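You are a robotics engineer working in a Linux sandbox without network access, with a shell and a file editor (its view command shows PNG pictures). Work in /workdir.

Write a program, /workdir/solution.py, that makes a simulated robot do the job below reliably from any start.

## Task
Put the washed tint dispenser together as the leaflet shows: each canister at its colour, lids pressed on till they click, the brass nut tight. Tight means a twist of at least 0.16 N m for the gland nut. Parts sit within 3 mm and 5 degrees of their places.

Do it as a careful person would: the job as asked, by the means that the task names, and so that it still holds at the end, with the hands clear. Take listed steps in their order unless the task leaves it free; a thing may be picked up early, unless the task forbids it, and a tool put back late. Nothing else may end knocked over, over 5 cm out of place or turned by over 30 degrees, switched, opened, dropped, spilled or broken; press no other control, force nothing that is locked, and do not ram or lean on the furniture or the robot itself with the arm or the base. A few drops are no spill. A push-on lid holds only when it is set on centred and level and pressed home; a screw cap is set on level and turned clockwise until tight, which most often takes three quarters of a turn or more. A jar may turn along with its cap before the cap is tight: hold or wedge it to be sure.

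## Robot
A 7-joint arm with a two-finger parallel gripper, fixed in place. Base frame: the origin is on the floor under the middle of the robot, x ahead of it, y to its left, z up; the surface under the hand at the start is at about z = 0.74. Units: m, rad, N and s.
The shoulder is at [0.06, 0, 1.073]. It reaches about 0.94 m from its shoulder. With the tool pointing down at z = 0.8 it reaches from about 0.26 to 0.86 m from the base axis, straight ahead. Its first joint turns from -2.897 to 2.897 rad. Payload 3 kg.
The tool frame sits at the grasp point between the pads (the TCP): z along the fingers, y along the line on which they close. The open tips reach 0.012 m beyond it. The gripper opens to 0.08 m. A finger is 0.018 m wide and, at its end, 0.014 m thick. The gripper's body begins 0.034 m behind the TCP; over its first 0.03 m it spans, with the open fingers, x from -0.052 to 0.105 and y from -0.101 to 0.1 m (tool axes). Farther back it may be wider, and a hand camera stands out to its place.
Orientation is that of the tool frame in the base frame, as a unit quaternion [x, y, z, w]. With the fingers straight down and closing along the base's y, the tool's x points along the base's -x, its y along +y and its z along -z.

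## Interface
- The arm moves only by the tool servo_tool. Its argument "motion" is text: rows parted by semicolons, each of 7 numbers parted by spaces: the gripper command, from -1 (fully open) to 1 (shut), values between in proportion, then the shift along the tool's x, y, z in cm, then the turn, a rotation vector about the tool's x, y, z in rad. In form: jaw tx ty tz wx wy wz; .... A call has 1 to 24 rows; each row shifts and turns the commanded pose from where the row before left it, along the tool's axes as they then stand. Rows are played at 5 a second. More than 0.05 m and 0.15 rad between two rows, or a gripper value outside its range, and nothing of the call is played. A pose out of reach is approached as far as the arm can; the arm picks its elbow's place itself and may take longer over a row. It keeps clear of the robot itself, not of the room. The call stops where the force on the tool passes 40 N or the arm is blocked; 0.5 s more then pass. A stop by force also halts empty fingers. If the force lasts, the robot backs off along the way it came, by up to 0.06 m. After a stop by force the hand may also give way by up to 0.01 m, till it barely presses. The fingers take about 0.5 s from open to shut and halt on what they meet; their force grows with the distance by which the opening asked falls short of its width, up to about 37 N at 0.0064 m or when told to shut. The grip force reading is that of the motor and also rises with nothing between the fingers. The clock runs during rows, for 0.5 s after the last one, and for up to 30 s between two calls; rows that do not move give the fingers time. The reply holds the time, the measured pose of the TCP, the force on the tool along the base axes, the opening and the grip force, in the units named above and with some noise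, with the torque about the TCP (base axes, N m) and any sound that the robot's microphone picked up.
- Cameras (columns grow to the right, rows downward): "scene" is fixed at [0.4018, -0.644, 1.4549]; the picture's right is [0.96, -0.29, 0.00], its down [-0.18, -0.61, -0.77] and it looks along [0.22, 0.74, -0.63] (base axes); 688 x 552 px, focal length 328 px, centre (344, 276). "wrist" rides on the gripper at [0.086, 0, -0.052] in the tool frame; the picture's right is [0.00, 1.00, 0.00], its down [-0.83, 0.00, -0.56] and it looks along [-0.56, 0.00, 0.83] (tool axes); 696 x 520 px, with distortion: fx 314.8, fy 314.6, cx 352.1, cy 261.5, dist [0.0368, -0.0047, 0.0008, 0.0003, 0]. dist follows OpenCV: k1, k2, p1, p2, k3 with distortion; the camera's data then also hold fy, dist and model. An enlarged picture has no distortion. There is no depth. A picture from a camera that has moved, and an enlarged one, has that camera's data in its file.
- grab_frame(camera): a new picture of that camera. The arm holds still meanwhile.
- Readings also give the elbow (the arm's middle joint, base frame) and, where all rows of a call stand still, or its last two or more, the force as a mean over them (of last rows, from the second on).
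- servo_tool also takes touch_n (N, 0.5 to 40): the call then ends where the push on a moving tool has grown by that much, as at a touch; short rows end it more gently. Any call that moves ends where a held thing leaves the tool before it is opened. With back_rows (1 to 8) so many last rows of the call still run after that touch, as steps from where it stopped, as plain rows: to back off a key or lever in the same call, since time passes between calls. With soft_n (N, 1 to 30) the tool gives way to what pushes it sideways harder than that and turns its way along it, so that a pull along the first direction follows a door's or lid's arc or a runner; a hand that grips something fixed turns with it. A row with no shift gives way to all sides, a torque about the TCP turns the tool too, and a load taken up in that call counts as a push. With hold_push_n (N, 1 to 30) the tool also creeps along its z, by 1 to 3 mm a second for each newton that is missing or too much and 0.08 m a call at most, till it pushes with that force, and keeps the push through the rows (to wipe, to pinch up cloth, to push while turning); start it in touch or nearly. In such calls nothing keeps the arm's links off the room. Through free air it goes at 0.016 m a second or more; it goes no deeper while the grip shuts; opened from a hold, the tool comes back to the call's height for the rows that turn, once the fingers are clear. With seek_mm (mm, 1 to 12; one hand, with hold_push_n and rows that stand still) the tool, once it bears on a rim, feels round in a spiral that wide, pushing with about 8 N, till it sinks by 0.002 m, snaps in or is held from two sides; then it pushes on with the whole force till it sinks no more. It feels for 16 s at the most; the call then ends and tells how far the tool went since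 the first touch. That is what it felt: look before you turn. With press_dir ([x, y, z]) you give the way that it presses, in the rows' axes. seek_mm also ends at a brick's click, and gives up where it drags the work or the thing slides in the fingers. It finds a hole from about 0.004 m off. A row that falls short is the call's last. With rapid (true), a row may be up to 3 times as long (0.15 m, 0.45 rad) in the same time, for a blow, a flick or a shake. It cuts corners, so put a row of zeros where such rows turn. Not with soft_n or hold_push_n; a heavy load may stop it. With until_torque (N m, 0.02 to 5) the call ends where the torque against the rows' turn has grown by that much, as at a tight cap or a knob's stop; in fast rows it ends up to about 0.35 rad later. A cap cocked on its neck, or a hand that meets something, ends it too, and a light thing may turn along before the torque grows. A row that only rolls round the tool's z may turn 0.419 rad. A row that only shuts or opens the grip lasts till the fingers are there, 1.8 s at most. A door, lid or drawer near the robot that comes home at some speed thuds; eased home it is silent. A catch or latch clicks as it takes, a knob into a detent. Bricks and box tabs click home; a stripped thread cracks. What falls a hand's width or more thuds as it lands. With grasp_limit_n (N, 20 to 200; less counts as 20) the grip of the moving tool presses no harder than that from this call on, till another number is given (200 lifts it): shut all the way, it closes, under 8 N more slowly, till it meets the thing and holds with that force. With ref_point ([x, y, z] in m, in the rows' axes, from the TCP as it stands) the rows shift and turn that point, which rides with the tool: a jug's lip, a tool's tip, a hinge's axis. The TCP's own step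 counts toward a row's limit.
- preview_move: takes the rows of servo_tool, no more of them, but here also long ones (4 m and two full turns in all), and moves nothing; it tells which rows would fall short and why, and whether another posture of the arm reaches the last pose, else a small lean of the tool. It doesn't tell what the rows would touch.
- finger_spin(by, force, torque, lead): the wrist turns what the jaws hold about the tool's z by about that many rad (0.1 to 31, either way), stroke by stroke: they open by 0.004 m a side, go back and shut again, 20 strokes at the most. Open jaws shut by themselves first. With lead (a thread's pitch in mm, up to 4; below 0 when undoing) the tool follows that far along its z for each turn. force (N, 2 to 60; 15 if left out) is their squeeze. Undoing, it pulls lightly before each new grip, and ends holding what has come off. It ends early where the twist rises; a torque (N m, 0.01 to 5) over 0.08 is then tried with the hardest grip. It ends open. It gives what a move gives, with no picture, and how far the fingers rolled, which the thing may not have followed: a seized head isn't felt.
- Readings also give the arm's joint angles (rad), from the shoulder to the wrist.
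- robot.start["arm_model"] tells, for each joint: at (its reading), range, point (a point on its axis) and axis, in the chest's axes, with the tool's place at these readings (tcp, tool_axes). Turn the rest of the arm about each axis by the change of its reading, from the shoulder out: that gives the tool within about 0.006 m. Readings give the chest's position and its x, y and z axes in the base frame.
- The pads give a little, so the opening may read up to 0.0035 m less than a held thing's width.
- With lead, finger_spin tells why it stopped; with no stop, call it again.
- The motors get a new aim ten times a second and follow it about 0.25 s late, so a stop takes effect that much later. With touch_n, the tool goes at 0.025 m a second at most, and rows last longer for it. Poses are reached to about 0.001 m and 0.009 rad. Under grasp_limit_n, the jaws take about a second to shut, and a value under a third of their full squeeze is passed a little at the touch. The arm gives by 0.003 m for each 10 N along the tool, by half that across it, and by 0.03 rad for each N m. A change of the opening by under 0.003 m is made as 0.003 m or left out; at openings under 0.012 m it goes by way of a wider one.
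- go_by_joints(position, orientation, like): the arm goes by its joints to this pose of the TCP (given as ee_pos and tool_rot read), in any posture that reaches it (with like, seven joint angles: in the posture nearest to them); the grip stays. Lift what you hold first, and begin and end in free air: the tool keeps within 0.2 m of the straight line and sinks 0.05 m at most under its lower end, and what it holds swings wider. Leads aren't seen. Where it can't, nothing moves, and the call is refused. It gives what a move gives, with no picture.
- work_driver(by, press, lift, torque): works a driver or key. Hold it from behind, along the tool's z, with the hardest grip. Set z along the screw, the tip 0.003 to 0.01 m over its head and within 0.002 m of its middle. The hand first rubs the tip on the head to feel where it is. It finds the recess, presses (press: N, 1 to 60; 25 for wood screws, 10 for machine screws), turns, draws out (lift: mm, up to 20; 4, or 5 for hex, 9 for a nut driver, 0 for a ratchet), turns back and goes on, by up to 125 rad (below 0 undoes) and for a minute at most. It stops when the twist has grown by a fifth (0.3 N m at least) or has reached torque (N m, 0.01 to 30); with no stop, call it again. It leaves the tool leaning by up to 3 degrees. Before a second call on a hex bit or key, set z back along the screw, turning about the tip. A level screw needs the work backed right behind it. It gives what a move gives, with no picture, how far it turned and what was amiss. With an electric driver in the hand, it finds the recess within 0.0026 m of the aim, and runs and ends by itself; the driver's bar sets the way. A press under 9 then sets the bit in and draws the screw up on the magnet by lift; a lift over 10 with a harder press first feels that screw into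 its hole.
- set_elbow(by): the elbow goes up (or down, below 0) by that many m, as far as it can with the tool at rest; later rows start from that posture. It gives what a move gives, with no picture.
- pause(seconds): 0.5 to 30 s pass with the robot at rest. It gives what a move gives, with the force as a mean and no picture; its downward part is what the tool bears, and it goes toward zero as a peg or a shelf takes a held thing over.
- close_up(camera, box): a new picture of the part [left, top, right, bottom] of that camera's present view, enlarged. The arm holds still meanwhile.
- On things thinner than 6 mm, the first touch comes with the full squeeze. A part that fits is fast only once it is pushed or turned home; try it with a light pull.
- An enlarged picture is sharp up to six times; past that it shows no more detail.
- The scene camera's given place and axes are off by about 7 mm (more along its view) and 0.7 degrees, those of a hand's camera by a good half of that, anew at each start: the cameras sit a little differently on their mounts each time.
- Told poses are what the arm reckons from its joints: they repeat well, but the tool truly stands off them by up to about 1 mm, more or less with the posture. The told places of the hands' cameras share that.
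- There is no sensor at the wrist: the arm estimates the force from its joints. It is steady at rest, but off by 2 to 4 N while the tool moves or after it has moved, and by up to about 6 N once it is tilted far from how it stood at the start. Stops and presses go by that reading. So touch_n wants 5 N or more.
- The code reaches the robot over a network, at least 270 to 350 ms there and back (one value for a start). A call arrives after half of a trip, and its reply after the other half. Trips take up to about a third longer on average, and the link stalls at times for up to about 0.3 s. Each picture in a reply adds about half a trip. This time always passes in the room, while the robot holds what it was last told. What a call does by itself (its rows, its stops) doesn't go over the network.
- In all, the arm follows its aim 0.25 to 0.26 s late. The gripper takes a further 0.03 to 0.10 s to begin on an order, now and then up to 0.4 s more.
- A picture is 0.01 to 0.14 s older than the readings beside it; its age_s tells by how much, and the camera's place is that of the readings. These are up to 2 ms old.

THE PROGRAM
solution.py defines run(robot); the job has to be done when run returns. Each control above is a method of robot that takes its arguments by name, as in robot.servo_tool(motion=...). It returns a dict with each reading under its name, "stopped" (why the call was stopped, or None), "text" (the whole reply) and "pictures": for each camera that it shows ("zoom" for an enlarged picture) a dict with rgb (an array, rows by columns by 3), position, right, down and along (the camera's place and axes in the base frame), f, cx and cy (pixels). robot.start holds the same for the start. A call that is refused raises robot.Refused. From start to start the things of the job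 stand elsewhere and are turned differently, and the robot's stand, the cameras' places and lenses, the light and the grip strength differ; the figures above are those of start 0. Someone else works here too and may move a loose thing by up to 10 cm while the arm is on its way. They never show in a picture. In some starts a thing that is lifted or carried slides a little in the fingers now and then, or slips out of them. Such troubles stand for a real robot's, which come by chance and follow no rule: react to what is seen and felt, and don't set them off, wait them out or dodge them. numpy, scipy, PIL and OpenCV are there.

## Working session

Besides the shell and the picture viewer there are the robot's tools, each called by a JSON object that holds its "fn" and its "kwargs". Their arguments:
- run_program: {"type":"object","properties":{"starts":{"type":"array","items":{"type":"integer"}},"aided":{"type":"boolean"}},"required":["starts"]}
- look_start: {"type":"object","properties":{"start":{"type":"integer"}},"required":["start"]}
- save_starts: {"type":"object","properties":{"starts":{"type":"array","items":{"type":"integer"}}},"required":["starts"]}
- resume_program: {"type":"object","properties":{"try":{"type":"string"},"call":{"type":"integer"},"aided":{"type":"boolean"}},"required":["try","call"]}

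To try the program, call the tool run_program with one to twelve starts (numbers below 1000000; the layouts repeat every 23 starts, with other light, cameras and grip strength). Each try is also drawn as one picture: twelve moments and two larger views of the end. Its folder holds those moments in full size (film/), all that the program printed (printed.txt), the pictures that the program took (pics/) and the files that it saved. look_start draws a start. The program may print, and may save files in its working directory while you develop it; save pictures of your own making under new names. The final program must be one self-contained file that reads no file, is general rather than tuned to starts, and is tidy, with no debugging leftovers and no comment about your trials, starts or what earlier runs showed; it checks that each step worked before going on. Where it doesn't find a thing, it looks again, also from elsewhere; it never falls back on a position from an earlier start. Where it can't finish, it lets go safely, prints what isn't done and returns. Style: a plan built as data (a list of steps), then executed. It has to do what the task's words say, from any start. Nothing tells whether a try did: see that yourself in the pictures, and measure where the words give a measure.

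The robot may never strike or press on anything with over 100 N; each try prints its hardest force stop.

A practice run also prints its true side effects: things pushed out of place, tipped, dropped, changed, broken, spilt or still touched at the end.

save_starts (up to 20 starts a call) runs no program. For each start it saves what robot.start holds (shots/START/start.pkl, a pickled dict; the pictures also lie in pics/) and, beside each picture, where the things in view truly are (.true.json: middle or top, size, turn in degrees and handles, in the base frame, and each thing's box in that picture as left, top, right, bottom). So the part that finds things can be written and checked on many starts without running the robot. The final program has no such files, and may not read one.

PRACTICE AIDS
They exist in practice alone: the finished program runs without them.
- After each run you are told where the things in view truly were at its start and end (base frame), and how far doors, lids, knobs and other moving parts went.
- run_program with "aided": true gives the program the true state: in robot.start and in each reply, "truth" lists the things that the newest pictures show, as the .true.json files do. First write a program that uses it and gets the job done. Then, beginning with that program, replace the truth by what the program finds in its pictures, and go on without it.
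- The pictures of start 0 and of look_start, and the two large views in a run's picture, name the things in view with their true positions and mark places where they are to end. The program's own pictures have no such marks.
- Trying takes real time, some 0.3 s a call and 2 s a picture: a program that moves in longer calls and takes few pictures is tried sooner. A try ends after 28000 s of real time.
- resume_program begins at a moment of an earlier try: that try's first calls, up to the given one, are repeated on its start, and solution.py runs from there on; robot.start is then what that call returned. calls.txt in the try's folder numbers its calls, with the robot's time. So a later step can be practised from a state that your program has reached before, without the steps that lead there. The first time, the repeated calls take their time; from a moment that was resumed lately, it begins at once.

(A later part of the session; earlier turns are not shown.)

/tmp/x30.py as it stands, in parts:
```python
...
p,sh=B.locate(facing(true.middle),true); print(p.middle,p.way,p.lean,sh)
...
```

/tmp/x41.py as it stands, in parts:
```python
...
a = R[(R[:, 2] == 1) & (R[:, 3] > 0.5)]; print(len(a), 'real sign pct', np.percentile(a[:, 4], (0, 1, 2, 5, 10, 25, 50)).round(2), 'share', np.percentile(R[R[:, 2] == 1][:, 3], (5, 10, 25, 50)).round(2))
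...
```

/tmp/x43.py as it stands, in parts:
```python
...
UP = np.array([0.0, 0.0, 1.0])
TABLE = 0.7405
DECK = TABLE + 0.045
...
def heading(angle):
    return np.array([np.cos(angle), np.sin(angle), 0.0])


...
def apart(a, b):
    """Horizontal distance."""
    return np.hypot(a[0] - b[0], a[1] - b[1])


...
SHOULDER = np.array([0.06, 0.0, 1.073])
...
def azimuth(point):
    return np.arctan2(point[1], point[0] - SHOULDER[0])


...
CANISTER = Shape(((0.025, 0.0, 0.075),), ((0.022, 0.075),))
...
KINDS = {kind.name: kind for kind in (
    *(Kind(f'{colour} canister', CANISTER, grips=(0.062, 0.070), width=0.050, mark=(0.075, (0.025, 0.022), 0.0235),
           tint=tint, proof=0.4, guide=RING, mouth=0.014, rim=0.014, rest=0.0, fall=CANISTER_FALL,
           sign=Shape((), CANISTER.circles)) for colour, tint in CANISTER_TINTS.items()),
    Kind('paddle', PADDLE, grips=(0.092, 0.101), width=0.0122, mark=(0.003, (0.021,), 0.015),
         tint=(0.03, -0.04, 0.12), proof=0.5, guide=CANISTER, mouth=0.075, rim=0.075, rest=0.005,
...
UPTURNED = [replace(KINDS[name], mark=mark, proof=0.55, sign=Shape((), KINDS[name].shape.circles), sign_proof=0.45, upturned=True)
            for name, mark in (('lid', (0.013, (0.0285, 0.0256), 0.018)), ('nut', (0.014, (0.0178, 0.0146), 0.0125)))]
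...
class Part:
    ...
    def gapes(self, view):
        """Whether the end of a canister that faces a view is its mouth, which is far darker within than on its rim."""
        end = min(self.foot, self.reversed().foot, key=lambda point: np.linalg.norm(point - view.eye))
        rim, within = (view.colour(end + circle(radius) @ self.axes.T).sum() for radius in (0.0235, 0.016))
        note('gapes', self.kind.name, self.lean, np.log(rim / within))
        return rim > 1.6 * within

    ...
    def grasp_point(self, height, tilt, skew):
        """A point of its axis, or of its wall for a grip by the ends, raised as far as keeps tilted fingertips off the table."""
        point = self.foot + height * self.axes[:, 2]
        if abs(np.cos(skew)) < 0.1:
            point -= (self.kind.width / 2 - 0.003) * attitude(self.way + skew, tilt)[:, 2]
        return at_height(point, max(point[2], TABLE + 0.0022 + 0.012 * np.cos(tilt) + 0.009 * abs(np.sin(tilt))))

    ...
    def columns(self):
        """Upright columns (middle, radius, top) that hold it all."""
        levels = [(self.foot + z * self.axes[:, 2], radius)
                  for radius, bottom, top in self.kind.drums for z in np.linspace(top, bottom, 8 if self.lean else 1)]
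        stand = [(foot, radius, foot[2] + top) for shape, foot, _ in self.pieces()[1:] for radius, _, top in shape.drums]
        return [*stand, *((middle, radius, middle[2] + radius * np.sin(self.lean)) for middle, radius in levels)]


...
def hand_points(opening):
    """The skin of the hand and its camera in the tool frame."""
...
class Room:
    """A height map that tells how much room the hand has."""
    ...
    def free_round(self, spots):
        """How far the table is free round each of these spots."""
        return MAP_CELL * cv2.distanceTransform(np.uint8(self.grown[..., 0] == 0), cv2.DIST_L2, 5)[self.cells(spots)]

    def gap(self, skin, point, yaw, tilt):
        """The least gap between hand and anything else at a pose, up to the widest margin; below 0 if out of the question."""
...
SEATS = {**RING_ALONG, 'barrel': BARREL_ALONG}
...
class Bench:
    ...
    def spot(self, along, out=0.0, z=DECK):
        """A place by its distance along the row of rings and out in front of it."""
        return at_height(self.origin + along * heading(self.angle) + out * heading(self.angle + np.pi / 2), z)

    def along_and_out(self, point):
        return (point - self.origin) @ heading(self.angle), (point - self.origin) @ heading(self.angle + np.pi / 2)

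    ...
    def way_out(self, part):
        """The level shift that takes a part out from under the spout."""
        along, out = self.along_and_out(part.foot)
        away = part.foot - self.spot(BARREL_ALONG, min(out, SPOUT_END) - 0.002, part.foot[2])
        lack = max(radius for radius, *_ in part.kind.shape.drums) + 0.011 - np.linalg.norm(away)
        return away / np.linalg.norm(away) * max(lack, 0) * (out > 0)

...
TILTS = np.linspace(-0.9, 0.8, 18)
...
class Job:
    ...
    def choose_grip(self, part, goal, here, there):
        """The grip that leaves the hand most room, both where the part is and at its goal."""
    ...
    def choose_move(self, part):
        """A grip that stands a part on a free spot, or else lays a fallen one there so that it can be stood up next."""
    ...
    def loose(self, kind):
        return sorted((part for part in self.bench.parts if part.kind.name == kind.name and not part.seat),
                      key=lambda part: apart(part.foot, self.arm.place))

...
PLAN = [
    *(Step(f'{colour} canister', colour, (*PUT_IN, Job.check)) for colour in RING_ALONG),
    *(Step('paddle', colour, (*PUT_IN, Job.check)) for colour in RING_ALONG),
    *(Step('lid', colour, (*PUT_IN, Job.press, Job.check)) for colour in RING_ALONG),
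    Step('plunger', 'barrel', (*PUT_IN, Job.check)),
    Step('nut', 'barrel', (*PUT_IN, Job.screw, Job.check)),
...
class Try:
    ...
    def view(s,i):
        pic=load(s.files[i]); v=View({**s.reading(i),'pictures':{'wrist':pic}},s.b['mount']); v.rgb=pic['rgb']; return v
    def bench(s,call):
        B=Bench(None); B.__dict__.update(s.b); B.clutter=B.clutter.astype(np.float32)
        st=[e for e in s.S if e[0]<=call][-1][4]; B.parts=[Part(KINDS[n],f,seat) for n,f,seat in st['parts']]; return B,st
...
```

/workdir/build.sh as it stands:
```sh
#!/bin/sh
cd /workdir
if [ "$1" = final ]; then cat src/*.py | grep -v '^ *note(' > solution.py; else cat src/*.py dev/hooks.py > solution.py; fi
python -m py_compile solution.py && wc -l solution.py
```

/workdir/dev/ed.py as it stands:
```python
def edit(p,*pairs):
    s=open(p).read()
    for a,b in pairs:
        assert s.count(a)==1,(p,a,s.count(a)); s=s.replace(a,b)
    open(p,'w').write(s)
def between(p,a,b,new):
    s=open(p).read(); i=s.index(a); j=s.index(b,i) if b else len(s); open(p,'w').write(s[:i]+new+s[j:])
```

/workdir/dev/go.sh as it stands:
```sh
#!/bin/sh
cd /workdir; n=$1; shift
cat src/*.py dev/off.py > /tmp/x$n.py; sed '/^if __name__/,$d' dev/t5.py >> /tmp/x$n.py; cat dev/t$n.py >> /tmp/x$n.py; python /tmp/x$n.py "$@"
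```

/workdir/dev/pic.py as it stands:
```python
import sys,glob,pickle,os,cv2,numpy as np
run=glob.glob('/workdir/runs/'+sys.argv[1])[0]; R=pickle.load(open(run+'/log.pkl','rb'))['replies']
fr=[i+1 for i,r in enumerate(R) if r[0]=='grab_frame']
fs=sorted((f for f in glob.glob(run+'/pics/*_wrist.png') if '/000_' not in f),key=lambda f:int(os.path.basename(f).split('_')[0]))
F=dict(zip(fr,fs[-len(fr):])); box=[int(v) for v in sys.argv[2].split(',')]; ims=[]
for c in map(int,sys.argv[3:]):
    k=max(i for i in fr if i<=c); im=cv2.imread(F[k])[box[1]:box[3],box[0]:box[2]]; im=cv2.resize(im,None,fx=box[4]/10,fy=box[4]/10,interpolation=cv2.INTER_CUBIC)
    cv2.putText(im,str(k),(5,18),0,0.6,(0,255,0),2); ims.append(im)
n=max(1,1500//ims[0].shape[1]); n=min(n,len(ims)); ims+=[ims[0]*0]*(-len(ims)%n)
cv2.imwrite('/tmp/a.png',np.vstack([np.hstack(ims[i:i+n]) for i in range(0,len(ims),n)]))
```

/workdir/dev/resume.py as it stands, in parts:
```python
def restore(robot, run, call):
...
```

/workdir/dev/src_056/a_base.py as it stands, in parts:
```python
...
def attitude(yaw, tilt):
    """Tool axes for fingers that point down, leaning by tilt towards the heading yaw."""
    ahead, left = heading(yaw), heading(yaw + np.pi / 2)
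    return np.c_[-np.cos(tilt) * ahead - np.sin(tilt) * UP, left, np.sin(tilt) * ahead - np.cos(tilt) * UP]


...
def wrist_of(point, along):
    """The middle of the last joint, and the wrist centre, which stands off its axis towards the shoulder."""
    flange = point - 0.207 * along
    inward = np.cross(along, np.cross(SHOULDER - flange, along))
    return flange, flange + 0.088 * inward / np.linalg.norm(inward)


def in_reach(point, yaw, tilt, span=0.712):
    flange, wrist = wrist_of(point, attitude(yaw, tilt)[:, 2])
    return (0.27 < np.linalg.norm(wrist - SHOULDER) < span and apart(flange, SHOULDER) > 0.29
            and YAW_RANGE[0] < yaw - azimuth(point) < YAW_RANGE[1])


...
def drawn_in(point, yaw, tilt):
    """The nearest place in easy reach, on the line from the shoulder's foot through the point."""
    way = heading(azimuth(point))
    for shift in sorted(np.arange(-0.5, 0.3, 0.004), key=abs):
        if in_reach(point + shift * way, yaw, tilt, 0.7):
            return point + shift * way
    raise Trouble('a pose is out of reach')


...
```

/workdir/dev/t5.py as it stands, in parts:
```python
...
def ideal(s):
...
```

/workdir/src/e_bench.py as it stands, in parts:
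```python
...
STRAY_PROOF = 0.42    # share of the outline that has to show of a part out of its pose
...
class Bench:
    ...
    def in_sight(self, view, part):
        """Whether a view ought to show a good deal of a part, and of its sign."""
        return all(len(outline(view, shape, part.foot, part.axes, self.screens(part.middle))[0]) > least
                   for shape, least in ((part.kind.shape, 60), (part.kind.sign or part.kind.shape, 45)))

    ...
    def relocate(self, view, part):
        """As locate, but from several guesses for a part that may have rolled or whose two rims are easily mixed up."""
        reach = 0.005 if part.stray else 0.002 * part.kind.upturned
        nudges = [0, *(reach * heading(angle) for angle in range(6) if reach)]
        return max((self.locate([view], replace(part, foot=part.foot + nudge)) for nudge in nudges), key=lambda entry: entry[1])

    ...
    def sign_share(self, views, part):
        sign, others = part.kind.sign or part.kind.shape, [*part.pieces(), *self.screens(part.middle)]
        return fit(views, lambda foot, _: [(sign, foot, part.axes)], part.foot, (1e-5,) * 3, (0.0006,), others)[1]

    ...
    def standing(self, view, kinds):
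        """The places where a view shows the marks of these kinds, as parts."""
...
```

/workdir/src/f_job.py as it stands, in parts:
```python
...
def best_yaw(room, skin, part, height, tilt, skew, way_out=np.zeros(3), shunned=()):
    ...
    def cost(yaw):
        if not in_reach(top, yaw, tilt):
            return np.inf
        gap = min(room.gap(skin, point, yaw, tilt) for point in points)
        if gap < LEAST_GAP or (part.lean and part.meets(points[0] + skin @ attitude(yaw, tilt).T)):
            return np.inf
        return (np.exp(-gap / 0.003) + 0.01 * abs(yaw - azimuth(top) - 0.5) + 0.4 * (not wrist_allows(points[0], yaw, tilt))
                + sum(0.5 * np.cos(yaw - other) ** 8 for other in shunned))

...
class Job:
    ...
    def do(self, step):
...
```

```bash
cd /workdir; python - <<'EOF'
import sys; sys.path.insert(0,'dev')
from ed import edit, between
between('src/e_bench.py',"    def notice(self, view):","        for _, part in sorted(found, key=lambda entry: (entry[1].kind.upturned",
'''    def proven(self, view, part, share):
        kind = part.kind
        if part.stray:
            return share > STRAY_PROOF
        return (share > kind.proof and self.sign_share([view], part) > kind.sign_proof
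                and (kind.shape is not CANISTER or part.gapes(view) != kind.upturned))

    def notice(self, view):
        """Brings the list of loose parts up to date with a view. Returns the parts that it shows."""
        due = [part for part in self.parts if not part.seat and apart(part.middle, view.eye) < 0.16 and self.in_sight(view, part)]
        for part in due:
            part.doubt += 1
        guesses = [*self.standing(view, (*KINDS.values(), *UPTURNED)), *(part for part in self.parts if part.stray or part in due)]
        found = [(share, part) for part, share in (self.relocate(view, guess) for guess in guesses) if self.proven(view, part, share)]
''')
EOF
time sh dev/go.sh 42 $(cd runs; ls -d 054* 056*) | grep -v "11, \[\]"
```

```text
real	2m27.623s
user	4m8.481s
sys	0m3.967s
```

```bash
cd /workdir; ./build.sh; cp -r src dev/src_057; rm -rf runs/056_start4[5-9]/pics runs/056_start5[0-2]/pics; df -h . | tail -1
```

```text
1538 solution.py
/dev/vda        252G  2.1G   80G   3% /
```

{"fn": "run_program", "kwargs": {"starts": [9,12,14,17,22,26,36,42]}}

```text
start 9: the program ran to its end; ended at 1154 s after 682 calls; force stops 0; side effects: none; picture: runs/057_start9/film.png
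truly, at the start (base frame, m): red tint canister middle [0.554, 0.708, 0.777], turned -116.0 degrees; stirring paddle middle [0.825, 0.222, 0.794], turned -78.0 degrees; yellow tint canister middle [0.475, 0.655, 0.777], turned 141.0 degrees; stirring paddle middle [0.601, 0.245, 0.794], turned 147.0 degrees; blue tint canister middle [0.493, 0.552, 0.777], turned -50.0 degrees; stirring paddle middle [0.604, 0.433, 0.794], turned -133.0 degrees; pump plunger middle [0.777, 0.321, 0.801], turned -67.0 degrees; canister lid middle [0.337, 0.437, 0.746], turned -21.0 degrees; canister lid middle [0.443, 0.413, 0.746], turned 108.0 degrees; canister lid middle [0.556, 0.351, 0.746], turned 8.0 degrees; gland nut middle [0.663, 0.298, 0.747], turned -178.0 degrees
truly, at the end (base frame, m): red tint canister middle [0.604, 0.549, 0.822], turned 136.0 degrees; stirring paddle middle [0.709, 0.443, 0.844], turned -59.0 degrees; yellow tint canister middle [0.657, 0.496, 0.822], turned 146.0 degrees; stirring paddle middle [0.657, 0.495, 0.844], turned 163.0 degrees; blue tint canister middle [0.709, 0.444, 0.822], turned -14.0 degrees; stirring paddle middle [0.604, 0.548, 0.844], turned -116.0 degrees; pump plunger middle [0.761, 0.391, 0.841], turned -51.0 degrees; canister lid middle [0.709, 0.444, 0.858], turned -14.0 degrees; canister lid middle [0.657, 0.496, 0.858], turned 124.0 degrees; canister lid middle [0.604, 0.549, 0.858], turned 36.0 degrees; gland nut middle [0.762, 0.391, 0.852], turned -144.0 degrees; leaflet middle [0.863, 0.512, 0.873], turned -49.0 degrees; plunger holder middle [0.777, 0.321, 0.755], turned -67.0 degrees
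truly, parts that move: light switch rocker turns from -7 (shut) to 7 (open) degrees: 7 at the start, 7 to 7 on the way, 7 at the end

start 12: the program ran to its end; ended at 1187 s after 685 calls; force stops 0; side effects: none; picture: runs/057_start12/film.png
truly, at the start (base frame, m): red tint canister middle [0.411, 0.564, 0.777], turned -121.0 degrees; stirring paddle middle [0.698, 0.113, 0.794], turned -150.0 degrees; yellow tint canister middle [0.5, 0.673, 0.777], turned -137.0 degrees; stirring paddle middle [0.463, 0.212, 0.794], turned 112.0 degrees; blue tint canister middle [0.476, 0.417, 0.777], turned -150.0 degrees; stirring paddle middle [0.599, 0.174, 0.794], turned 21.0 degrees; pump plunger middle [0.741, 0.192, 0.801], turned -13.0 degrees; canister lid middle [0.3, 0.381, 0.746], turned 172.0 degrees; canister lid middle [0.424, 0.314, 0.746], turned -175.0 degrees; canister lid middle [0.566, 0.362, 0.746], turned -139.0 degrees; gland nut middle [0.587, 0.262, 0.747], turned -175.0 degrees; short post middle [0.272, 0.562, 0.783], turned -45.0 degrees
truly, at the end (base frame, m): red tint canister middle [0.604, 0.478, 0.822], turned -137.0 degrees; stirring paddle middle [0.711, 0.373, 0.844], turned -132.0 degrees; yellow tint canister middle [0.657, 0.425, 0.822], turned -99.0 degrees; stirring paddle middle [0.657, 0.424, 0.844], turned 122.0 degrees; blue tint canister middle [0.71, 0.373, 0.822], turned -136.0 degrees; stirring paddle middle [0.604, 0.478, 0.844], turned 44.0 degrees; pump plunger middle [0.762, 0.321, 0.841], turned 12.0 degrees; canister lid middle [0.71, 0.373, 0.858], turned 173.0 degrees; canister lid middle [0.657, 0.425, 0.858], turned -156.0 degrees; canister lid middle [0.604, 0.478, 0.858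], turned -119.0 degrees; gland nut middle [0.762, 0.32, 0.852], turned -143.0 degrees; plunger holder middle [0.741, 0.192, 0.755], turned -13.0 degrees; leaflet middle [0.787, 0.547, 0.873], turned -41.0 degrees
lid (blue seat): it slipped out of the fingers

start 14: the program ran to its end; ended at 1263 s after 706 calls; force stops 0; side effects: none; picture: runs/057_start14/film.png
truly, at the start (base frame, m): red tint canister middle [0.734, 0.099, 0.777], turned -81.0 degrees; stirring paddle middle [0.502, 0.006, 0.794], turned 27.0 degrees; yellow tint canister middle [0.721, 0.013, 0.777], turned 16.0 degrees; stirring paddle middle [0.459, -0.419, 0.794], turned -9.0 degrees; blue tint canister middle [0.581, -0.014, 0.777], turned -69.0 degrees; stirring paddle middle [0.62, -0.441, 0.794], turned 176.0 degrees; pump plunger middle [0.615, -0.313, 0.801], turned -66.0 degrees; canister lid middle [0.616, 0.092, 0.746], turned 17.0 degrees; canister lid middle [0.469, -0.168, 0.746], turned -97.0 degrees; canister lid middle [0.551, -0.229, 0.746], turned 3.0 degrees; gland nut middle [0.438, -0.263, 0.747], turned -75.0 degrees
truly, at the end (base frame, m): red tint canister middle [0.715, -0.088, 0.822], turned -97.0 degrees; stirring paddle middle [0.715, -0.163, 0.844], turned 5.0 degrees; yellow tint canister middle [0.716, -0.163, 0.822], turned 25.0 degrees; stirring paddle middle [0.715, -0.239, 0.844], turned 21.0 degrees; blue tint canister middle [0.716, -0.238, 0.822], turned -51.0 degrees; stirring paddle middle [0.714, -0.088, 0.844], turned -152.0 degrees; pump plunger middle [0.715, -0.312, 0.841], turned -48.0 degrees; canister lid middle [0.716, -0.163, 0.858], turned 29.0 degrees; canister lid middle [0.716, -0.238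, 0.858], turned -59.0 degrees; canister lid middle [0.715, -0.088, 0.858], turned 43.0 degrees; gland nut middle [0.715, -0.312, 0.852], turned 59.0 degrees; plunger holder middle [0.615, -0.313, 0.755], turned -66.0 degrees; leaflet middle [0.885, -0.107, 0.873], turned -90.0 degrees
paddle (yellow seat): it slipped out of the fingers
nut (barrel seat): it is no longer where it was

start 17: the program ran to its end; ended at 1199 s after 663 calls; force stops 0; side effects: none; picture: runs/057_start17/film.png
truly, at the start (base frame, m): red tint canister middle [0.766, -0.05, 0.777], turned -171.0 degrees; stirring paddle middle [0.498, 0.229, 0.794], turned -145.0 degrees; yellow tint canister middle [0.828, -0.154, 0.777], turned 166.0 degrees; stirring paddle middle [0.428, 0.082, 0.794], turned 42.0 degrees; blue tint canister middle [0.629, 0.089, 0.777], turned -163.0 degrees; stirring paddle middle [0.529, 0.069, 0.794], turned -116.0 degrees; pump plunger middle [0.326, 0.042, 0.801], turned 173.0 degrees; canister lid middle [0.837, 0.061, 0.746], turned -50.0 degrees; canister lid middle [0.783, 0.286, 0.746], turned -60.0 degrees; canister lid middle [0.699, 0.171, 0.746], turned -99.0 degrees; gland nut middle [0.495, 0.14, 0.747], turned 168.0 degrees; light switch rocker middle [0.15, -0.334, 1.193], turned to 7.0 degrees (shut -7.0, open 7.0); leaflet middle [0.453, -0.19, 0.873], turned -179.0 degrees; plunger holder middle [0.326, 0.042, 0.755], turned 173.0 degrees
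truly, at the end (base frame, m): red tint canister middle [0.662, -0.015, 0.822], turned -168.0 degrees; stirring paddle middle [0.512, -0.015, 0.844], turned -175.0 degrees; yellow tint canister middle [0.588, -0.015, 0.822], turned 175.0 degrees; stirring paddle middle [0.586, -0.015, 0.844], turned -6.0 degrees; blue tint canister middle [0.513, -0.015, 0.822], turned -76.0 degrees; stirring paddle middle [0.661, -0.015, 0.844], turned -162.0 degrees; pump plunger middle [0.437, -0.015, 0.841], turned -165.0 degrees; canister lid middle [0.588, -0.015, 0.858], turned -48.0 degrees; canister lid middle [0.513, -0.015, 0.858], turned -84.0 degrees; canister lid middle [0.662, -0.015, 0.859], turned -110.0 degrees; gland nut middle [0.438, -0.015, 0.852], turned 121.0 degrees; leaflet middle [0.453, -0.19, 0.873], turned -179.0 degrees; plunger holder middle [0.326, 0.042, 0.755], turned 173.0 degrees
truly, parts that move: light switch rocker turns from -7 (shut) to 7 (open) degrees: 7 at the start, 7 to 7 on the way, 7 at the end
nut (barrel seat): it slipped out of the fingers

start 22: the program ran to its end; ended at 1120 s after 630 calls; force stops 0; side effects: none; picture: runs/057_start22/film.png
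truly, at the start (base frame, m): red tint canister middle [0.845, 0.065, 0.777], turned -156.0 degrees; stirring paddle middle [0.492, 0.265, 0.794], turned 130.0 degrees; yellow tint canister middle [0.792, -0.181, 0.777], turned 26.0 degrees; stirring paddle middle [0.381, -0.055, 0.794], turned 72.0 degrees; blue tint canister middle [0.755, 0.1, 0.777], turned -74.0 degrees; stirring paddle middle [0.366, 0.243, 0.794], turned -163.0 degrees; pump plunger middle [0.442, 0.082, 0.801], turned -161.0 degrees; canister lid middle [0.856, 0.193, 0.746], turned -144.0 degrees; canister lid middle [0.569, 0.224, 0.746], turned 96.0 degrees; canister lid middle [0.542, 0.12, 0.746], turned -102.0 degrees; gland nut middle [0.445, 0.157, 0.747], turned -85.0 degrees; leaflet middle [0.492, -0.23, 0.873], turned -177.0 degrees; light switch rocker middle [0.15, -0.334, 1.193], turned to 7.0 degrees (shut -7.0, open 7.0); plunger holder middle [0.442, 0.082, 0.755], turned -161.0 degrees
truly, at the end (base frame, m): red tint canister middle [0.662, -0.015, 0.822], turned -147.0 degrees; stirring paddle middle [0.586, -0.016, 0.844], turned 97.0 degrees; yellow tint canister middle [0.587, -0.015, 0.822], turned 84.0 degrees; stirring paddle middle [0.661, -0.015, 0.844], turned 106.0 degrees; blue tint canister middle [0.512, -0.015, 0.822], turned -75.0 degrees; stirring paddle middle [0.511, -0.016, 0.844], turned 156.0 degrees; pump plunger middle [0.438, -0.015, 0.841], turned 161.0 degrees; canister lid middle [0.512, -0.015, 0.858], turned -122.0 degrees; canister lid middle [0.587, -0.015, 0.859], turned 70.0 degrees; canister lid middle [0.662, -0.015, 0.858], turned -125.0 degrees; gland nut middle [0.438, -0.015, 0.852], turned -109.0 degrees; plunger holder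 middle [0.442, 0.082, 0.755], turned -161.0 degrees; leaflet middle [0.492, -0.23, 0.873], turned -177.0 degrees
truly, parts that move: light switch rocker turns from -7 (shut) to 7 (open) degrees: 7 at the start, 7 to 7 on the way, 7 at the end

start 26: the program ran to its end; ended at 525 s after 293 calls; force stops 0; side effects: none; picture: runs/057_start26/film.png
truly, at the start (base frame, m): red tint canister middle [0.414, 0.617, 0.777], turned -34.0 degrees; stirring paddle middle [0.884, 0.361, 0.794], turned 88.0 degrees; yellow tint canister middle [0.521, 0.652, 0.777], turned -44.0 degrees; stirring paddle middle [0.649, 0.211, 0.794], turned -116.0 degrees; blue tint canister middle [0.478, 0.51, 0.777], turned -20.0 degrees; stirring paddle middle [0.54, 0.321, 0.794], turned -82.0 degrees; pump plunger middle [0.69, 0.307, 0.801], turned -32.0 degrees; canister lid middle [0.292, 0.433, 0.746], turned -133.0 degrees; canister lid middle [0.401, 0.309, 0.746], turned -124.0 degrees; canister lid middle [0.508, 0.406, 0.746], turned 107.0 degrees; gland nut middle [0.624, 0.437, 0.747], turned 123.0 degrees
truly, at the end (base frame, m): red tint canister middle [0.603, 0.549, 0.822], turned -48.0 degrees; stirring paddle middle [0.884, 0.361, 0.794], turned 88.0 degrees; yellow tint canister middle [0.511, 0.787, 0.765], turned -8.0 degrees; stirring paddle middle [0.649, 0.211, 0.794], turned -116.0 degrees; blue tint canister middle [0.478, 0.51, 0.777], turned -20.0 degrees; stirring paddle middle [0.54, 0.321, 0.794], turned -82.0 degrees; pump plunger middle [0.69, 0.307, 0.801], turned -32.0 degrees; canister lid middle [0.292, 0.433, 0.746], turned -133.0 degrees; canister lid middle [0.401, 0.309, 0.746], turned -124.0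 degrees; canister lid middle [0.508, 0.406, 0.746], turned 107.0 degrees; gland nut middle [0.624, 0.437, 0.747], turned 123.0 degrees; long post middle [0.4, 0.76, 0.811], turned -45.0 degrees; long post middle [0.357, 0.718, 0.811], turned -45.0 degrees; short post middle [0.315, 0.675, 0.783], turned -45.0 degrees; post holder middle [0.336, 0.697, 0.75], turned -45.0 degrees; short post middle [0.272, 0.633, 0.783], turned -45.0 degrees
yellow canister (yellow seat): it slipped out of the fingers
yellow canister (yellow seat): it slipped out of the fingers
yellow canister (yellow seat): there is no room to take it
yellow canister (yellow seat): there is no room to take it
yellow canister (yellow seat): there is no room to take it
yellow canister (yellow seat): there is no room to take it
yellow canister (yellow seat): there is no room to take it
yellow canister (yellow seat): there is no room to take it
yellow canister (yellow seat): there is no room to take it
yellow canister (yellow seat): there is no room to take it
Stopped: it failed again and again. Not done: yellow canister (yellow seat), blue canister (blue seat), paddle (red seat), paddle (yellow seat), paddle (blue seat), lid (red seat), lid (yellow seat), lid (blue seat), plunger (barrel seat), nut (barrel seat).

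start 36: the program ran to its end; ended at 1426 s after 830 calls; force stops 0; side effects: none; picture: runs/057_start36/film.png
truly, at the start (base frame, m): red tint canister middle [0.823, -0.027, 0.777], turned -109.0 degrees; stirring paddle middle [0.323, 0.006, 0.794], turned 31.0 degrees; yellow tint canister middle [0.806, -0.188, 0.777], turned -71.0 degrees; stirring paddle middle [0.429, 0.305, 0.794], turned -60.0 degrees; blue tint canister middle [0.762, 0.075, 0.777], turned -161.0 degrees; stirring paddle middle [0.415, 0.047, 0.794], turned 120.0 degrees; pump plunger middle [0.438, 0.16, 0.801], turned -159.0 degrees; canister lid middle [0.72, 0.251, 0.746], turned -14.0 degrees; canister lid middle [0.74, 0.162, 0.746], turned -4.0 degrees; canister lid middle [0.643, 0.13, 0.746], turned 101.0 degrees; gland nut middle [0.476, 0.086, 0.747], turned -180.0 degrees; light switch rocker middle [0.15, -0.334, 1.193], turned to 7.0 degrees (shut -7.0, open 7.0); leaflet middle [0.514, -0.217, 0.873], turned 172.0 degrees
truly, at the end (base frame, m): red tint canister middle [0.661, -0.015, 0.822], turned -109.0 degrees; stirring paddle middle [0.586, -0.016, 0.844], turned 35.0 degrees; yellow tint canister middle [0.587, -0.016, 0.822], turned -36.0 degrees; stirring paddle middle [0.512, -0.015, 0.844], turned -100.0 degrees; blue tint canister middle [0.512, -0.015, 0.822], turned 95.0 degrees; stirring paddle middle [0.661, -0.016, 0.844], turned 173.0 degrees; pump plunger middle [0.438, -0.015, 0.841], turned 174.0 degrees; canister lid middle [0.512, -0.015, 0.858], turned -36.0 degrees; canister lid middle [0.587, -0.016, 0.858], turned -28.0 degrees; canister lid middle [0.661, -0.015, 0.858], turned 74.0 degrees; gland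 nut middle [0.405, 0.052, 0.747], turned -179.0 degrees; plunger holder middle [0.438, 0.16, 0.755], turned -159.0 degrees; leaflet middle [0.514, -0.217, 0.873], turned 172.0 degrees
truly, parts that move: light switch rocker turns from -7 (shut) to 7 (open) degrees: 7 at the start, 7 to 7 on the way, 7 at the end
blue canister (blue seat): it slipped out of the fingers
plunger (barrel seat): it slipped out of the fingers
nut (barrel seat): it is no longer where it was
nut (barrel seat): it is no longer where it was
nut (barrel seat): there is no room to take it
nut (barrel seat): there is no room to take it
nut (barrel seat): there is no room to take it
nut (barrel seat): there is no room to take it
nut (barrel seat): there is no room to take it
nut (barrel seat): there is no room to take it
nut (barrel seat): there is no room to take it
nut (barrel seat): there is no room to take it
Stopped: it failed again and again. Not done: nut (barrel seat).

start 42: the program ran to its end; ended at 1230 s after 674 calls; force stops 0; side effects: none; picture: runs/057_start42/film.png
truly, at the start (base frame, m): red tint canister middle [0.658, 0.113, 0.777], turned -169.0 degrees; stirring paddle middle [0.523, -0.182, 0.794], turned 57.0 degrees; yellow tint canister middle [0.891, 0.138, 0.777], turned -146.0 degrees; stirring paddle middle [0.454, -0.32, 0.794], turned -107.0 degrees; blue tint canister middle [0.764, 0.062, 0.777], turned 179.0 degrees; stirring paddle middle [0.595, -0.175, 0.794], turned 66.0 degrees; pump plunger middle [0.729, -0.386, 0.801], turned -65.0 degrees; canister lid middle [0.455, 0.149, 0.746], turned 169.0 degrees; canister lid middle [0.563, 0.028, 0.746], turned 49.0 degrees; canister lid middle [0.402, -0.034, 0.746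], turned 92.0 degrees; gland nut middle [0.561, -0.083, 0.747], turned -19.0 degrees; short post middle [0.54, 0.255, 0.783], turned -90.0 degrees; short post middle [0.6, 0.255, 0.783], turned -90.0 degrees; long post middle [0.66, 0.255, 0.811], turned -90.0 degrees
truly, at the end (base frame, m): red tint canister middle [0.716, -0.039, 0.822], turned 176.0 degrees; stirring paddle middle [0.714, -0.115, 0.844], turned 69.0 degrees; yellow tint canister middle [0.715, -0.114, 0.822], turned 105.0 degrees; stirring paddle middle [0.714, -0.188, 0.844], turned -87.0 degrees; blue tint canister middle [0.715, -0.188, 0.822], turned -164.0 degrees; stirring paddle middle [0.715, -0.039, 0.844], turned 83.0 degrees; pump plunger middle [0.715, -0.262, 0.841], turned -48.0 degrees; canister lid middle [0.715, -0.188, 0.858], turned 170.0 degrees; canister lid middle [0.716, -0.039, 0.858], turned 58.0 degrees; canister lid middle [0.715, -0.114, 0.858], turned 118.0 degrees; gland nut middle [0.715, -0.262, 0.852], turned -2.0 degrees; leaflet middle [0.909, -0.246, 0.873], turned -92.0 degrees; plunger holder middle [0.729, -0.386, 0.755], turned -65.0 degrees
truly, parts that move: light switch rocker turns from -7 (shut) to 7 (open) degrees: 7 at the start, 7 to 7 on the way, 7 at the end
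paddle (blue seat): it slipped out of the fingers
```

```bash
cd /workdir; grep -vE "^[0-9]+ (stray|target|miss|lower|gapes|watch)" runs/057_start36/log.txt | sed -n '/===== plunger/,$p' | cut -c1-170 | head -44; grep -vE "^[0-9]+ (stray|target|miss|lower|gapes|watch)" runs/057_start26/log.txt | sed -n '/===== yellow/,$p' | cut -c1-170 | head -28; python dev/pic.py 057_start36 100,40,600,480,14 790 830; cp /tmp/a.png /tmp/b.png;  python dev/pic.py 057_start26 100,40,600,480,14 250 293; python -c "
import cv2,numpy as np; cv2.imwrite('/tmp/a.png',cv2.resize(np.vstack([cv2.imread('/tmp/b.png'),cv2.imread('/tmp/a.png')]),None,fx=0.8,fy=0.8))"
```

```text
662 ===== plunger barrel
665 grip [436.6 160.1 745.5] cost 0.01 h0.096 o0.026 t0.0 turn 0.5 0.5
669 locate 0.714 [0.3 -0.4 0.0] 0.0000 0.0000
673 locate 0.756 [-0.2 0.1 0.0] 0.0000 0.0000
676 gripped 0.0116 <-0.0 0.2 -96.4 t-0.000>
677 TROUBLE it slipped out of the fingers [436.4 159.6 928.4]
684 ===== plunger barrel
687 grip [436.6 160.2 745.5] cost 0.01 h0.096 o0.026 t0.0 turn 0.5 0.5
691 locate 0.681 [-0.2 -0.4 0.0] 0.0000 0.0000
695 locate 0.726 [0.3 -0.1 0.0] 0.0000 0.0000
698 gripped 0.0119 <0.7 0.4 -96.8 t-0.004>
725 sits 0.799 [0.2 -0.5 -0.4]
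727 ===== nut barrel
730 grip [475.2 87.1 740.5] cost 0.06 h0.017 o0.049 t0.0 turn -1.7 0.5
736 locate 0.961 [0.5 -0.5 0.0] 0.0000 0.0000
741 locate 0.126 [0.3 0.4 0.0] 0.0000 0.0000
741 TROUBLE it is no longer where it was [476.1 86.2 779.9]
748 ===== nut barrel
751 move nut [403.7 52.4 747.5] 0.0000 0.0000 inf 0.0000 0.0000 0.0000
751 move nut [475.6 86.6 747.5] 0.0000 0.0000 0.178 0 -0.300 0.0165
755 locate 0.120 [-0.3 -1.0 0.0] 0.0000 0.0000
755 TROUBLE it is no longer where it was [475.3 86.5 949.5]
761 ===== nut barrel
764 move nut [403.5 52.2 747.5] 0.0000 0.0000 inf 0.0000 0.0000 0.0000
764 TROUBLE there is no room to take it [359.3 45.7 1029.7]
770 ===== nut barrel
773 move nut [403.5 52.5 747.5] 0.0000 0.0000 inf 0.0000 0.0000 0.0000
773 TROUBLE there is no room to take it [359.2 45.7 1029.5]
779 ===== nut barrel
782 move nut [403.3 52.2 747.5] 0.0000 0.0000 inf 0.0000 0.0000 0.0000
782 TROUBLE there is no room to take it [359.0 45.2 1028.9]
788 ===== nut barrel
791 move nut [403.3 52.1 747.5] 0.0000 0.0000 inf 0.0000 0.0000 0.0000
791 TROUBLE there is no room to take it [359.1 46.0 1028.9]
797 ===== nut barrel
800 move nut [403.8 52.1 747.5] 0.0000 0.0000 inf 0.0000 0.0000 0.0000
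800 TROUBLE there is no room to take it [358.7 46.0 1029.1]
806 ===== nut barrel
809 move nut [403.5 52.2 747.5] 0.0000 0.0000 inf 0.0000 0.0000 0.0000
809 TROUBLE there is no room to take it [359.4 45.4 1030.3]
815 ===== nut barrel
818 move nut [403.1 52.3 747.5] 0.0000 0.0000 inf 0.0000 0.0000 0.0000
818 TROUBLE there is no room to take it [359.4 45.5 1030.4]
824 ===== nut barrel
116 ===== yellow canister yellow
119 grip [521.1 652.1 740.5] cost 0.02 h0.062 o0.064 t0.1 turn 0.5 0.9
123 locate 0.905 [0.0 -0.3 0.0] 0.0000 0.0000
127 locate 0.837 [-0.2 -0.8 0.0] 0.0000 0.0000
130 gripped 0.0496 <-0.1 -0.1 -61.6 t0.093>
132 HEARD thud
133 TROUBLE it slipped out of the fingers [520.6 651.0 976.9]
134 TROUBLE it slipped out of the fingers [520.6 651.0 976.9]
141 ===== yellow canister yellow
206 move yellow canister [512.3 790.2 763.1] 1.419 1.622 inf 0.0000 0.0000 0.0000
206 TROUBLE there is no room to take it [485.9 639.1 1030.3]
212 ===== yellow canister yellow
218 move yellow canister [512.5 790.1 763.3] 1.415 1.635 inf 0.0000 0.0000 0.0000
218 TROUBLE there is no room to take it [484.7 638.9 1030.0]
224 ===== yellow canister yellow
230 move yellow canister [512.4 790.0 763.5] 1.414 1.643 inf 0.0000 0.0000 0.0000
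230 TROUBLE there is no room to take it [485.0 639.3 1030.0]
236 ===== yellow canister yellow
242 move yellow canister [512.0 789.4 763.8] 1.414 1.633 inf 0.0000 0.0000 0.0000
242 TROUBLE there is no room to take it [484.3 638.2 1030.0]
248 ===== yellow canister yellow
254 move yellow canister [512.2 790.0 763.5] 1.413 1.640 inf 0.0000 0.0000 0.0000
254 TROUBLE there is no room to take it [484.4 639.2 1030.1]
260 ===== yellow canister yellow
266 move yellow canister [512.5 789.6 763.6] 1.413 1.641 inf 0.0000 0.0000 0.0000
266 TROUBLE there is no room to take it [484.3 638.6 1029.9]
272 ===== yellow canister yellow
278 move yellow canister [512.3 789.6 763.5] 1.413 1.637 inf 0.0000 0.0000 0.0000
```

View /tmp/a.png

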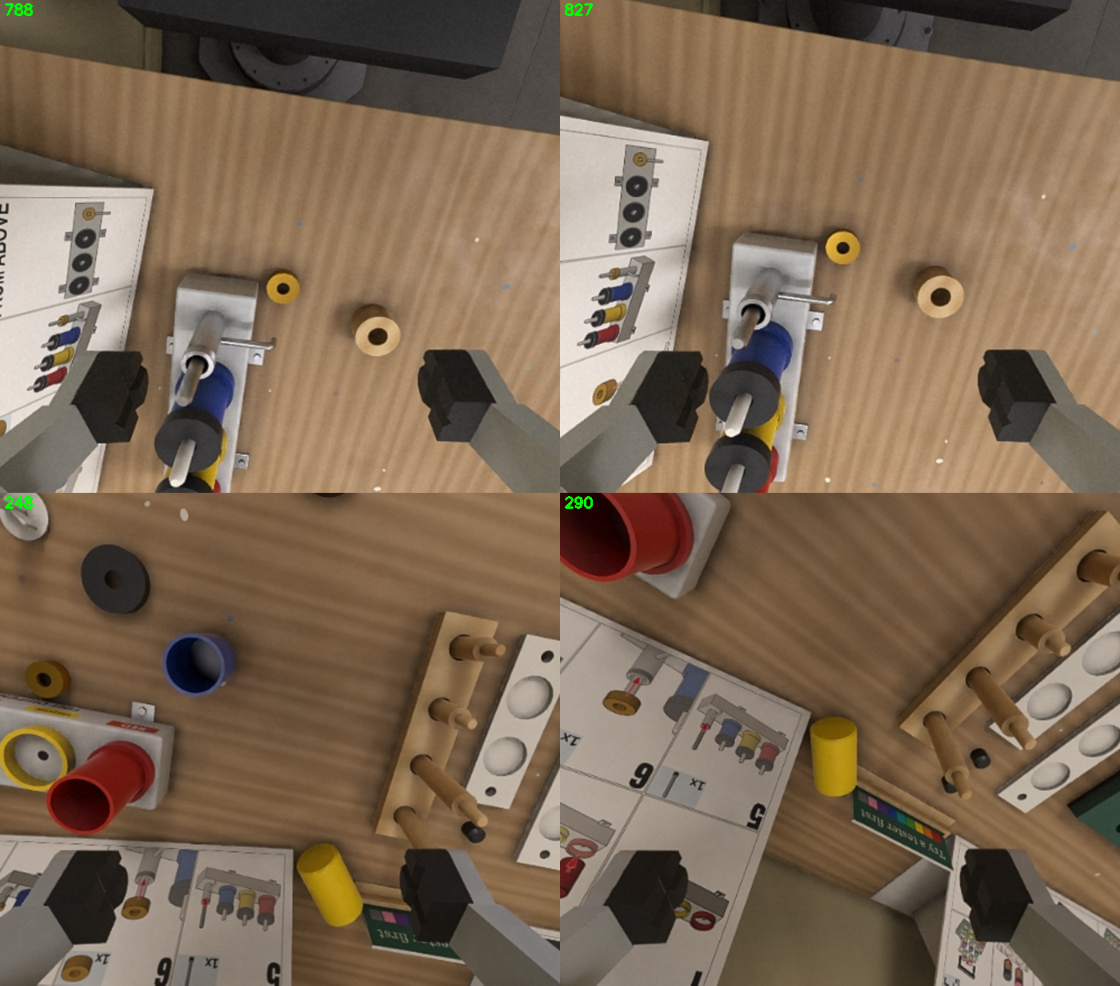

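```bash
cd /workdir; cat dev/t27.py | head -30; cat > dev/t44.py <<'EOF'
T = Try('057_start36'); B, st = T.bench(790); B.blocked = []
nut = [p for p in B.parts if p.kind.name == 'nut'][0]; print(nut.foot, B.along_and_out(nut.foot), B.way_out(nut))
_reach = in_reach
for label in ('all', 'no clutter', 'no reach'):
    if label == 'no clutter': B.clutter *= 0
    if label == 'no reach': in_reach = lambda *a: True
    room = B.room(nut); out = []
    for tilt in TILTS:
        for yaw in azimuth(nut.foot) + np.radians(np.arange(-180, 180, 3.75)):
            for h in (0.0165, 0.018, 0.021):
                out.append((room.gap(hand_points(0.043), nut.grasp_point(h, tilt, 0), yaw, tilt), tilt, np.degrees(yaw - azimuth(nut.foot)), h))
    print(label); print(np.array(sorted(out, reverse=True)[:5]))
EOF
sh dev/go.sh 44
```

```text
import collections
from multiprocessing import Pool
def one(s):
    rng=np.random.default_rng(s); J,B=ideal(s); out=[]
    for step in PLAN[:6]:
        if not J.loose(KINDS[step.part]): continue
        p=J.loose(KINDS[step.part])[0]; seat=B.spot(SEATS[step.seat]); B.parts.remove(p); room=B.room(None); n=0
        for _ in range(60):
            if n>=3: break
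            q=Part.lying(p.kind,p.foot+[*rng.normal(0,0.045,2),0],rng.uniform(0,2*np.pi),p.kind.fall.leans[0])
            if min(room.free_round(np.array([c[0] for c in q.columns()]))-[c[1] for c in q.columns()])<0: continue
            n+=1; keep=list(B.parts); B.parts=keep+[q]; g=J.choose_move(q); res='ok' if g.cost<np.inf else None
            if not res:
                B.parts=[x for x in keep if x.seat]+[q]; g=J.choose_move(q); res='neighbour' if g.cost<np.inf else None
            if not res:
                res='far' if not any(in_reach(at_height(q.middle,0.98),yaw_at(q.middle,q.way+np.pi*k),t) for k in (0,1) for t in TILTS) else 'tight'
            out.append((step.part.split()[-1],res,s,round(apart(q.middle,SHOULDER),2),np.round(B.along_and_out(q.middle),2),round(float(wrapped(q.way-B.angle)),1),round(float(wrapped(q.way-azimuth(q.middle))),1))); B.parts=keep
        p.foot=seat+p.kind.rest*UP; p.seat='x'; B.parts.append(p)
    return out
with Pool(2) as P: R=sum(P.map(one,range(23)),[])
print(collections.Counter(r[:2] for r in R))
for r in R:
    if r[1] in('far','tight'): print(*r)
[0.4033 0.0524 0.7405] (np.float64(-0.1827683291808746), np.float64(0.06670382538980069)) [-0.  0.  0.]
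all
[[  0.004   -0.7    116.25     0.0165]
 [  0.002    0.6    -67.5      0.021 ]
 [  0.002    0.5    -67.5      0.0165]
 [  0.002    0.4    -71.25     0.021 ]
 [  0.002   -0.6    112.5      0.021 ]]
no clutter
[[  0.004   -0.7    116.25     0.0165]
 [  0.002    0.6    -67.5      0.021 ]
 [  0.002    0.5    -67.5      0.0165]
 [  0.002    0.4    -71.25     0.021 ]
 [  0.002   -0.6    112.5      0.021 ]]
no reach
[[  0.008    0.6    -52.5      0.021 ]
 [  0.008    0.6    -56.25     0.021 ]
 [  0.006    0.6    -60.       0.021 ]
 [  0.0057  -0.6    127.5      0.021 ]
 [  0.0057  -0.6    120.       0.021 ]]
```

```bash
cd /workdir; sed '/^if __name__/,$d' dev/t5.py | head -30; cat > dev/t45.py <<'EOF'
import collections
from multiprocessing import Pool
def one(s):
    rng = np.random.default_rng(s); J, B = ideal(s); out = []
    for step in PLAN:
        if not J.loose(KINDS[step.part]): continue
        p = J.loose(KINDS[step.part])[0]; seat = B.spot(SEATS[step.seat]); B.parts.remove(p); room = B.room(None); n = 0
        low = Room(room.grown[..., 0] * (room.grown[..., 0] != np.float32(DECK + 0.035)), room.corner) if p.kind.height < 0.02 else room
        goal = Part(p.kind, seat + p.kind.rest * UP, step.seat)
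        for _ in range(60):
            if n >= int(sys.argv[1]): break
            q = Part.standing(p.kind, p.foot + rng.uniform(0.04, 0.1) * heading(rng.uniform(0, 6.283)))
            if low.free_round(q.foot[None])[0] < max(c[1] for c in q.columns()) + 0.005: continue
            n += 1; keep = list(B.parts); B.parts = keep + [q]
            res = 'ok' if J.choose_grip(q, goal, B.room(q), B.room(q, goal.foot)).cost < np.inf else 'move' if J.choose_move(q).cost < np.inf else None
            if not res:
                B.parts = [x for x in keep if x.seat] + [q]; res = 'neighbour' if J.choose_move(q).cost < np.inf else 'none'
            out.append((step.part.split()[-1], res, s, round(apart(q.middle, SHOULDER), 2), np.round(B.along_and_out(q.middle), 3))); B.parts = keep
        if p.kind.stand: B.fixed.append((p.foot, 0.024, TABLE + 0.03))
        p.foot = goal.foot; p.seat = 'x'; B.parts.append(p)
    return out
with Pool(2) as P: R = sum(P.map(one, range(23)), [])
print(sorted(collections.Counter(r[:2] for r in R).items()))
for r in R:
    if r[1] == 'none': print(*r)
EOF
time sh dev/go.sh 45 4
```

```text
NAMES={'red tint canister':'red canister','yellow tint canister':'yellow canister','blue tint canister':'blue canister','stirring paddle':'paddle','canister lid':'lid','pump plunger':'plunger','gland nut':'nut'}
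def disp(s):
    st=pickle.load(open(f'shots/{s}/start.pkl','rb')); v=View(st,np.zeros(7))
    sc,o,a=spot_dispenser(v,(0.6,0.15),0.55); a=np.round(a/(np.pi/4))*np.pi/4
    if abs(a-np.pi/2)<0.1: o=np.array([0.7147+np.round((o[0]-0.71)/0.1)*0.1,-0.1635+np.round((o[1]+0.1635)/0.05)*0.05,0])
    elif abs(a)<0.1: o=np.array([0.5865,-0.0155,0])
    else:
        u,w=heading(a),heading(a+np.pi/2); r=np.array([0.656,0.4956,0]); d=at_height(o,0)-r; o=r+u*np.round(d@u/0.05)*0.05+w*np.round((d@w-0.004)/0.05)*0.05
    return at_height(o,DECK),a,st
def ideal(s):
    o,a,st=disp(s)
    class R: start=st
    J=Job(R); B=J.bench; B.origin,B.angle=o,a; B.corner=o[:2]-MAP_CELL*MAP_CELLS/2
    B.fixed=[(B.spot(x),0.030,DECK+RING_HEIGHT) for x in RING_ALONG.values()]+[(B.spot(BARREL_ALONG,out),0.0045,DECK+0.035) for out in np.linspace(0.015,SPOUT_END,17)]+[(B.spot(BARREL_ALONG),0.0135,DECK+0.07)]
    B.clutter=B.height_map([(B.spot(0.3685,0.06*k-0.005),0.012,0.877 if k<2 else 0.822) for k in range(4)]+[(B.spot(x,-0.12-d),0.006,TABLE+d*2.2) for x in np.arange(-0.2,0.13,0.008) for d in np.arange(0,0.12,0.008)])
    B.clutter[B.clutter==np.float32(DECK)]=0
    B.parts=[Part.standing(KINDS[NAMES[t['name']]],t['centre']) for t in truth_of(s) if t['name'] in NAMES]
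    return J,B
[(('canister', 'none'), 13), (('canister', 'ok'), 263), (('lid', 'none'), 1), (('lid', 'ok'), 275), (('nut', 'none'), 1), (('nut', 'ok'), 91), (('paddle', 'none'), 4), (('paddle', 'ok'), 272), (('plunger', 'none'), 1), (('plunger', 'ok'), 91)]
canister none 0 0.95 [ 0.231 -0.151]
canister none 0 0.9 [ 0.205 -0.113]
paddle none 3 0.99 [-0.27  -0.158]
paddle none 3 0.96 [-0.247 -0.134]
canister none 4 0.9 [ 0.177 -0.153]
plunger none 5 0.95 [-0.303 -0.074]
canister none 8 0.91 [ 0.271 -0.136]
canister none 8 0.92 [ 0.252 -0.146]
canister none 9 0.93 [ 0.301 -0.127]
canister none 9 0.92 [ 0.197 -0.142]
canister none 11 0.94 [ 0.266 -0.2  ]
canister none 16 0.96 [ 0.234 -0.104]
canister none 16 0.95 [ 0.312 -0.049]
canister none 16 0.84 [ 0.142 -0.021]
paddle none 16 0.87 [ 0.067 -0.078]
paddle none 16 0.87 [ 0.051 -0.08 ]
nut none 17 0.41 [-0.119  0.068]
canister none 21 0.9 [ 0.285 -0.141]
canister none 22 0.78 [ 0.221 -0.216]
lid none 22 0.89 [0.33  0.267]
real	2m17.163s
user	4m5.177s
sys	0m1.697s
```

```bash
cd /workdir; python - <<'EOF'
import sys; sys.path.insert(0,'dev')
from ed import edit, between
edit('src/a_base.py',
("""def in_reach(point, yaw, tilt, span=0.712):
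    flange, wrist = wrist_of(point, attitude(yaw, tilt)[:, 2])
    return (0.27 < np.linalg.norm(wrist - SHOULDER) < span and apart(flange, SHOULDER) > 0.29
""","""def in_reach(point, yaw, tilt, nearest=0.27, farthest=0.712):
    flange, wrist = wrist_of(point, attitude(yaw, tilt)[:, 2])
    return (nearest < np.linalg.norm(wrist - SHOULDER) < farthest and apart(flange, SHOULDER) > nearest + 0.02
"""),
("""yaw, tilt, 0.7):""","""yaw, tilt, farthest=0.7):"""))
edit('src/f_job.py',
("""        if not in_reach(top, yaw, tilt):
            return np.inf
""","""        if not in_reach(top, yaw, tilt, nearest=0.215):
            return np.inf
"""),
("""                + sum(0.5 * np.cos""","""                + 1.5 * (not in_reach(top, yaw, tilt)) + sum(0.5 * np.cos"""))
EOF
cat > dev/r7.py <<'EOF'
def _run(robot):
    job, index, first = restore(robot, '057_start36', 770)
    job.target = None; job.hold = None
    for step in PLAN[index:index + 1]: job.do(step)
ATTEMPTS = 3
EOF
cat src/*.py dev/hooks.py dev/resume.py dev/r7.py > solution.py
```

```text
(no output)
```

{"fn": "resume_program", "kwargs": {"try": "057_start36", "call": 770}}

```text
start 36: the program ran to its end; ended at 1587 s after 124 calls; force stops 0; side effects: none; picture: runs/058_start36/film.png
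truly, at the start (base frame, m): red tint canister middle [0.823, -0.027, 0.777], turned -109.0 degrees; stirring paddle middle [0.323, 0.006, 0.794], turned 31.0 degrees; yellow tint canister middle [0.806, -0.188, 0.777], turned -71.0 degrees; stirring paddle middle [0.429, 0.305, 0.794], turned -60.0 degrees; blue tint canister middle [0.762, 0.075, 0.777], turned -161.0 degrees; stirring paddle middle [0.415, 0.047, 0.794], turned 120.0 degrees; pump plunger middle [0.438, 0.16, 0.801], turned -159.0 degrees; canister lid middle [0.72, 0.251, 0.746], turned -14.0 degrees; canister lid middle [0.74, 0.162, 0.746], turned -4.0 degrees; canister lid middle [0.643, 0.13, 0.746], turned 101.0 degrees; gland nut middle [0.476, 0.086, 0.747], turned -180.0 degrees; light switch rocker middle [0.15, -0.334, 1.193], turned to 7.0 degrees (shut -7.0, open 7.0); leaflet middle [0.514, -0.217, 0.873], turned 172.0 degrees
truly, at the end (base frame, m): red tint canister middle [0.661, -0.015, 0.822], turned -109.0 degrees; stirring paddle middle [0.586, -0.016, 0.844], turned 35.0 degrees; yellow tint canister middle [0.587, -0.016, 0.822], turned -36.0 degrees; stirring paddle middle [0.512, -0.015, 0.844], turned -100.0 degrees; blue tint canister middle [0.512, -0.015, 0.822], turned 95.0 degrees; stirring paddle middle [0.661, -0.016, 0.844], turned 173.0 degrees; pump plunger middle [0.438, -0.015, 0.841], turned 174.0 degrees; canister lid middle [0.512, -0.015, 0.858], turned -36.0 degrees; canister lid middle [0.587, -0.016, 0.858], turned -28.0 degrees; canister lid middle [0.661, -0.015, 0.858], turned 74.0 degrees; gland nut middle [0.438, -0.015, 0.852], turned 27.0 degrees; leaflet middle [0.514, -0.217, 0.873], turned 172.0 degrees; plunger holder middle [0.438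, 0.16, 0.755], turned -159.0 degrees
truly, parts that move: light switch rocker turns from -7 (shut) to 7 (open) degrees: 7 at the start, 7 to 7 on the way, 7 at the end
```

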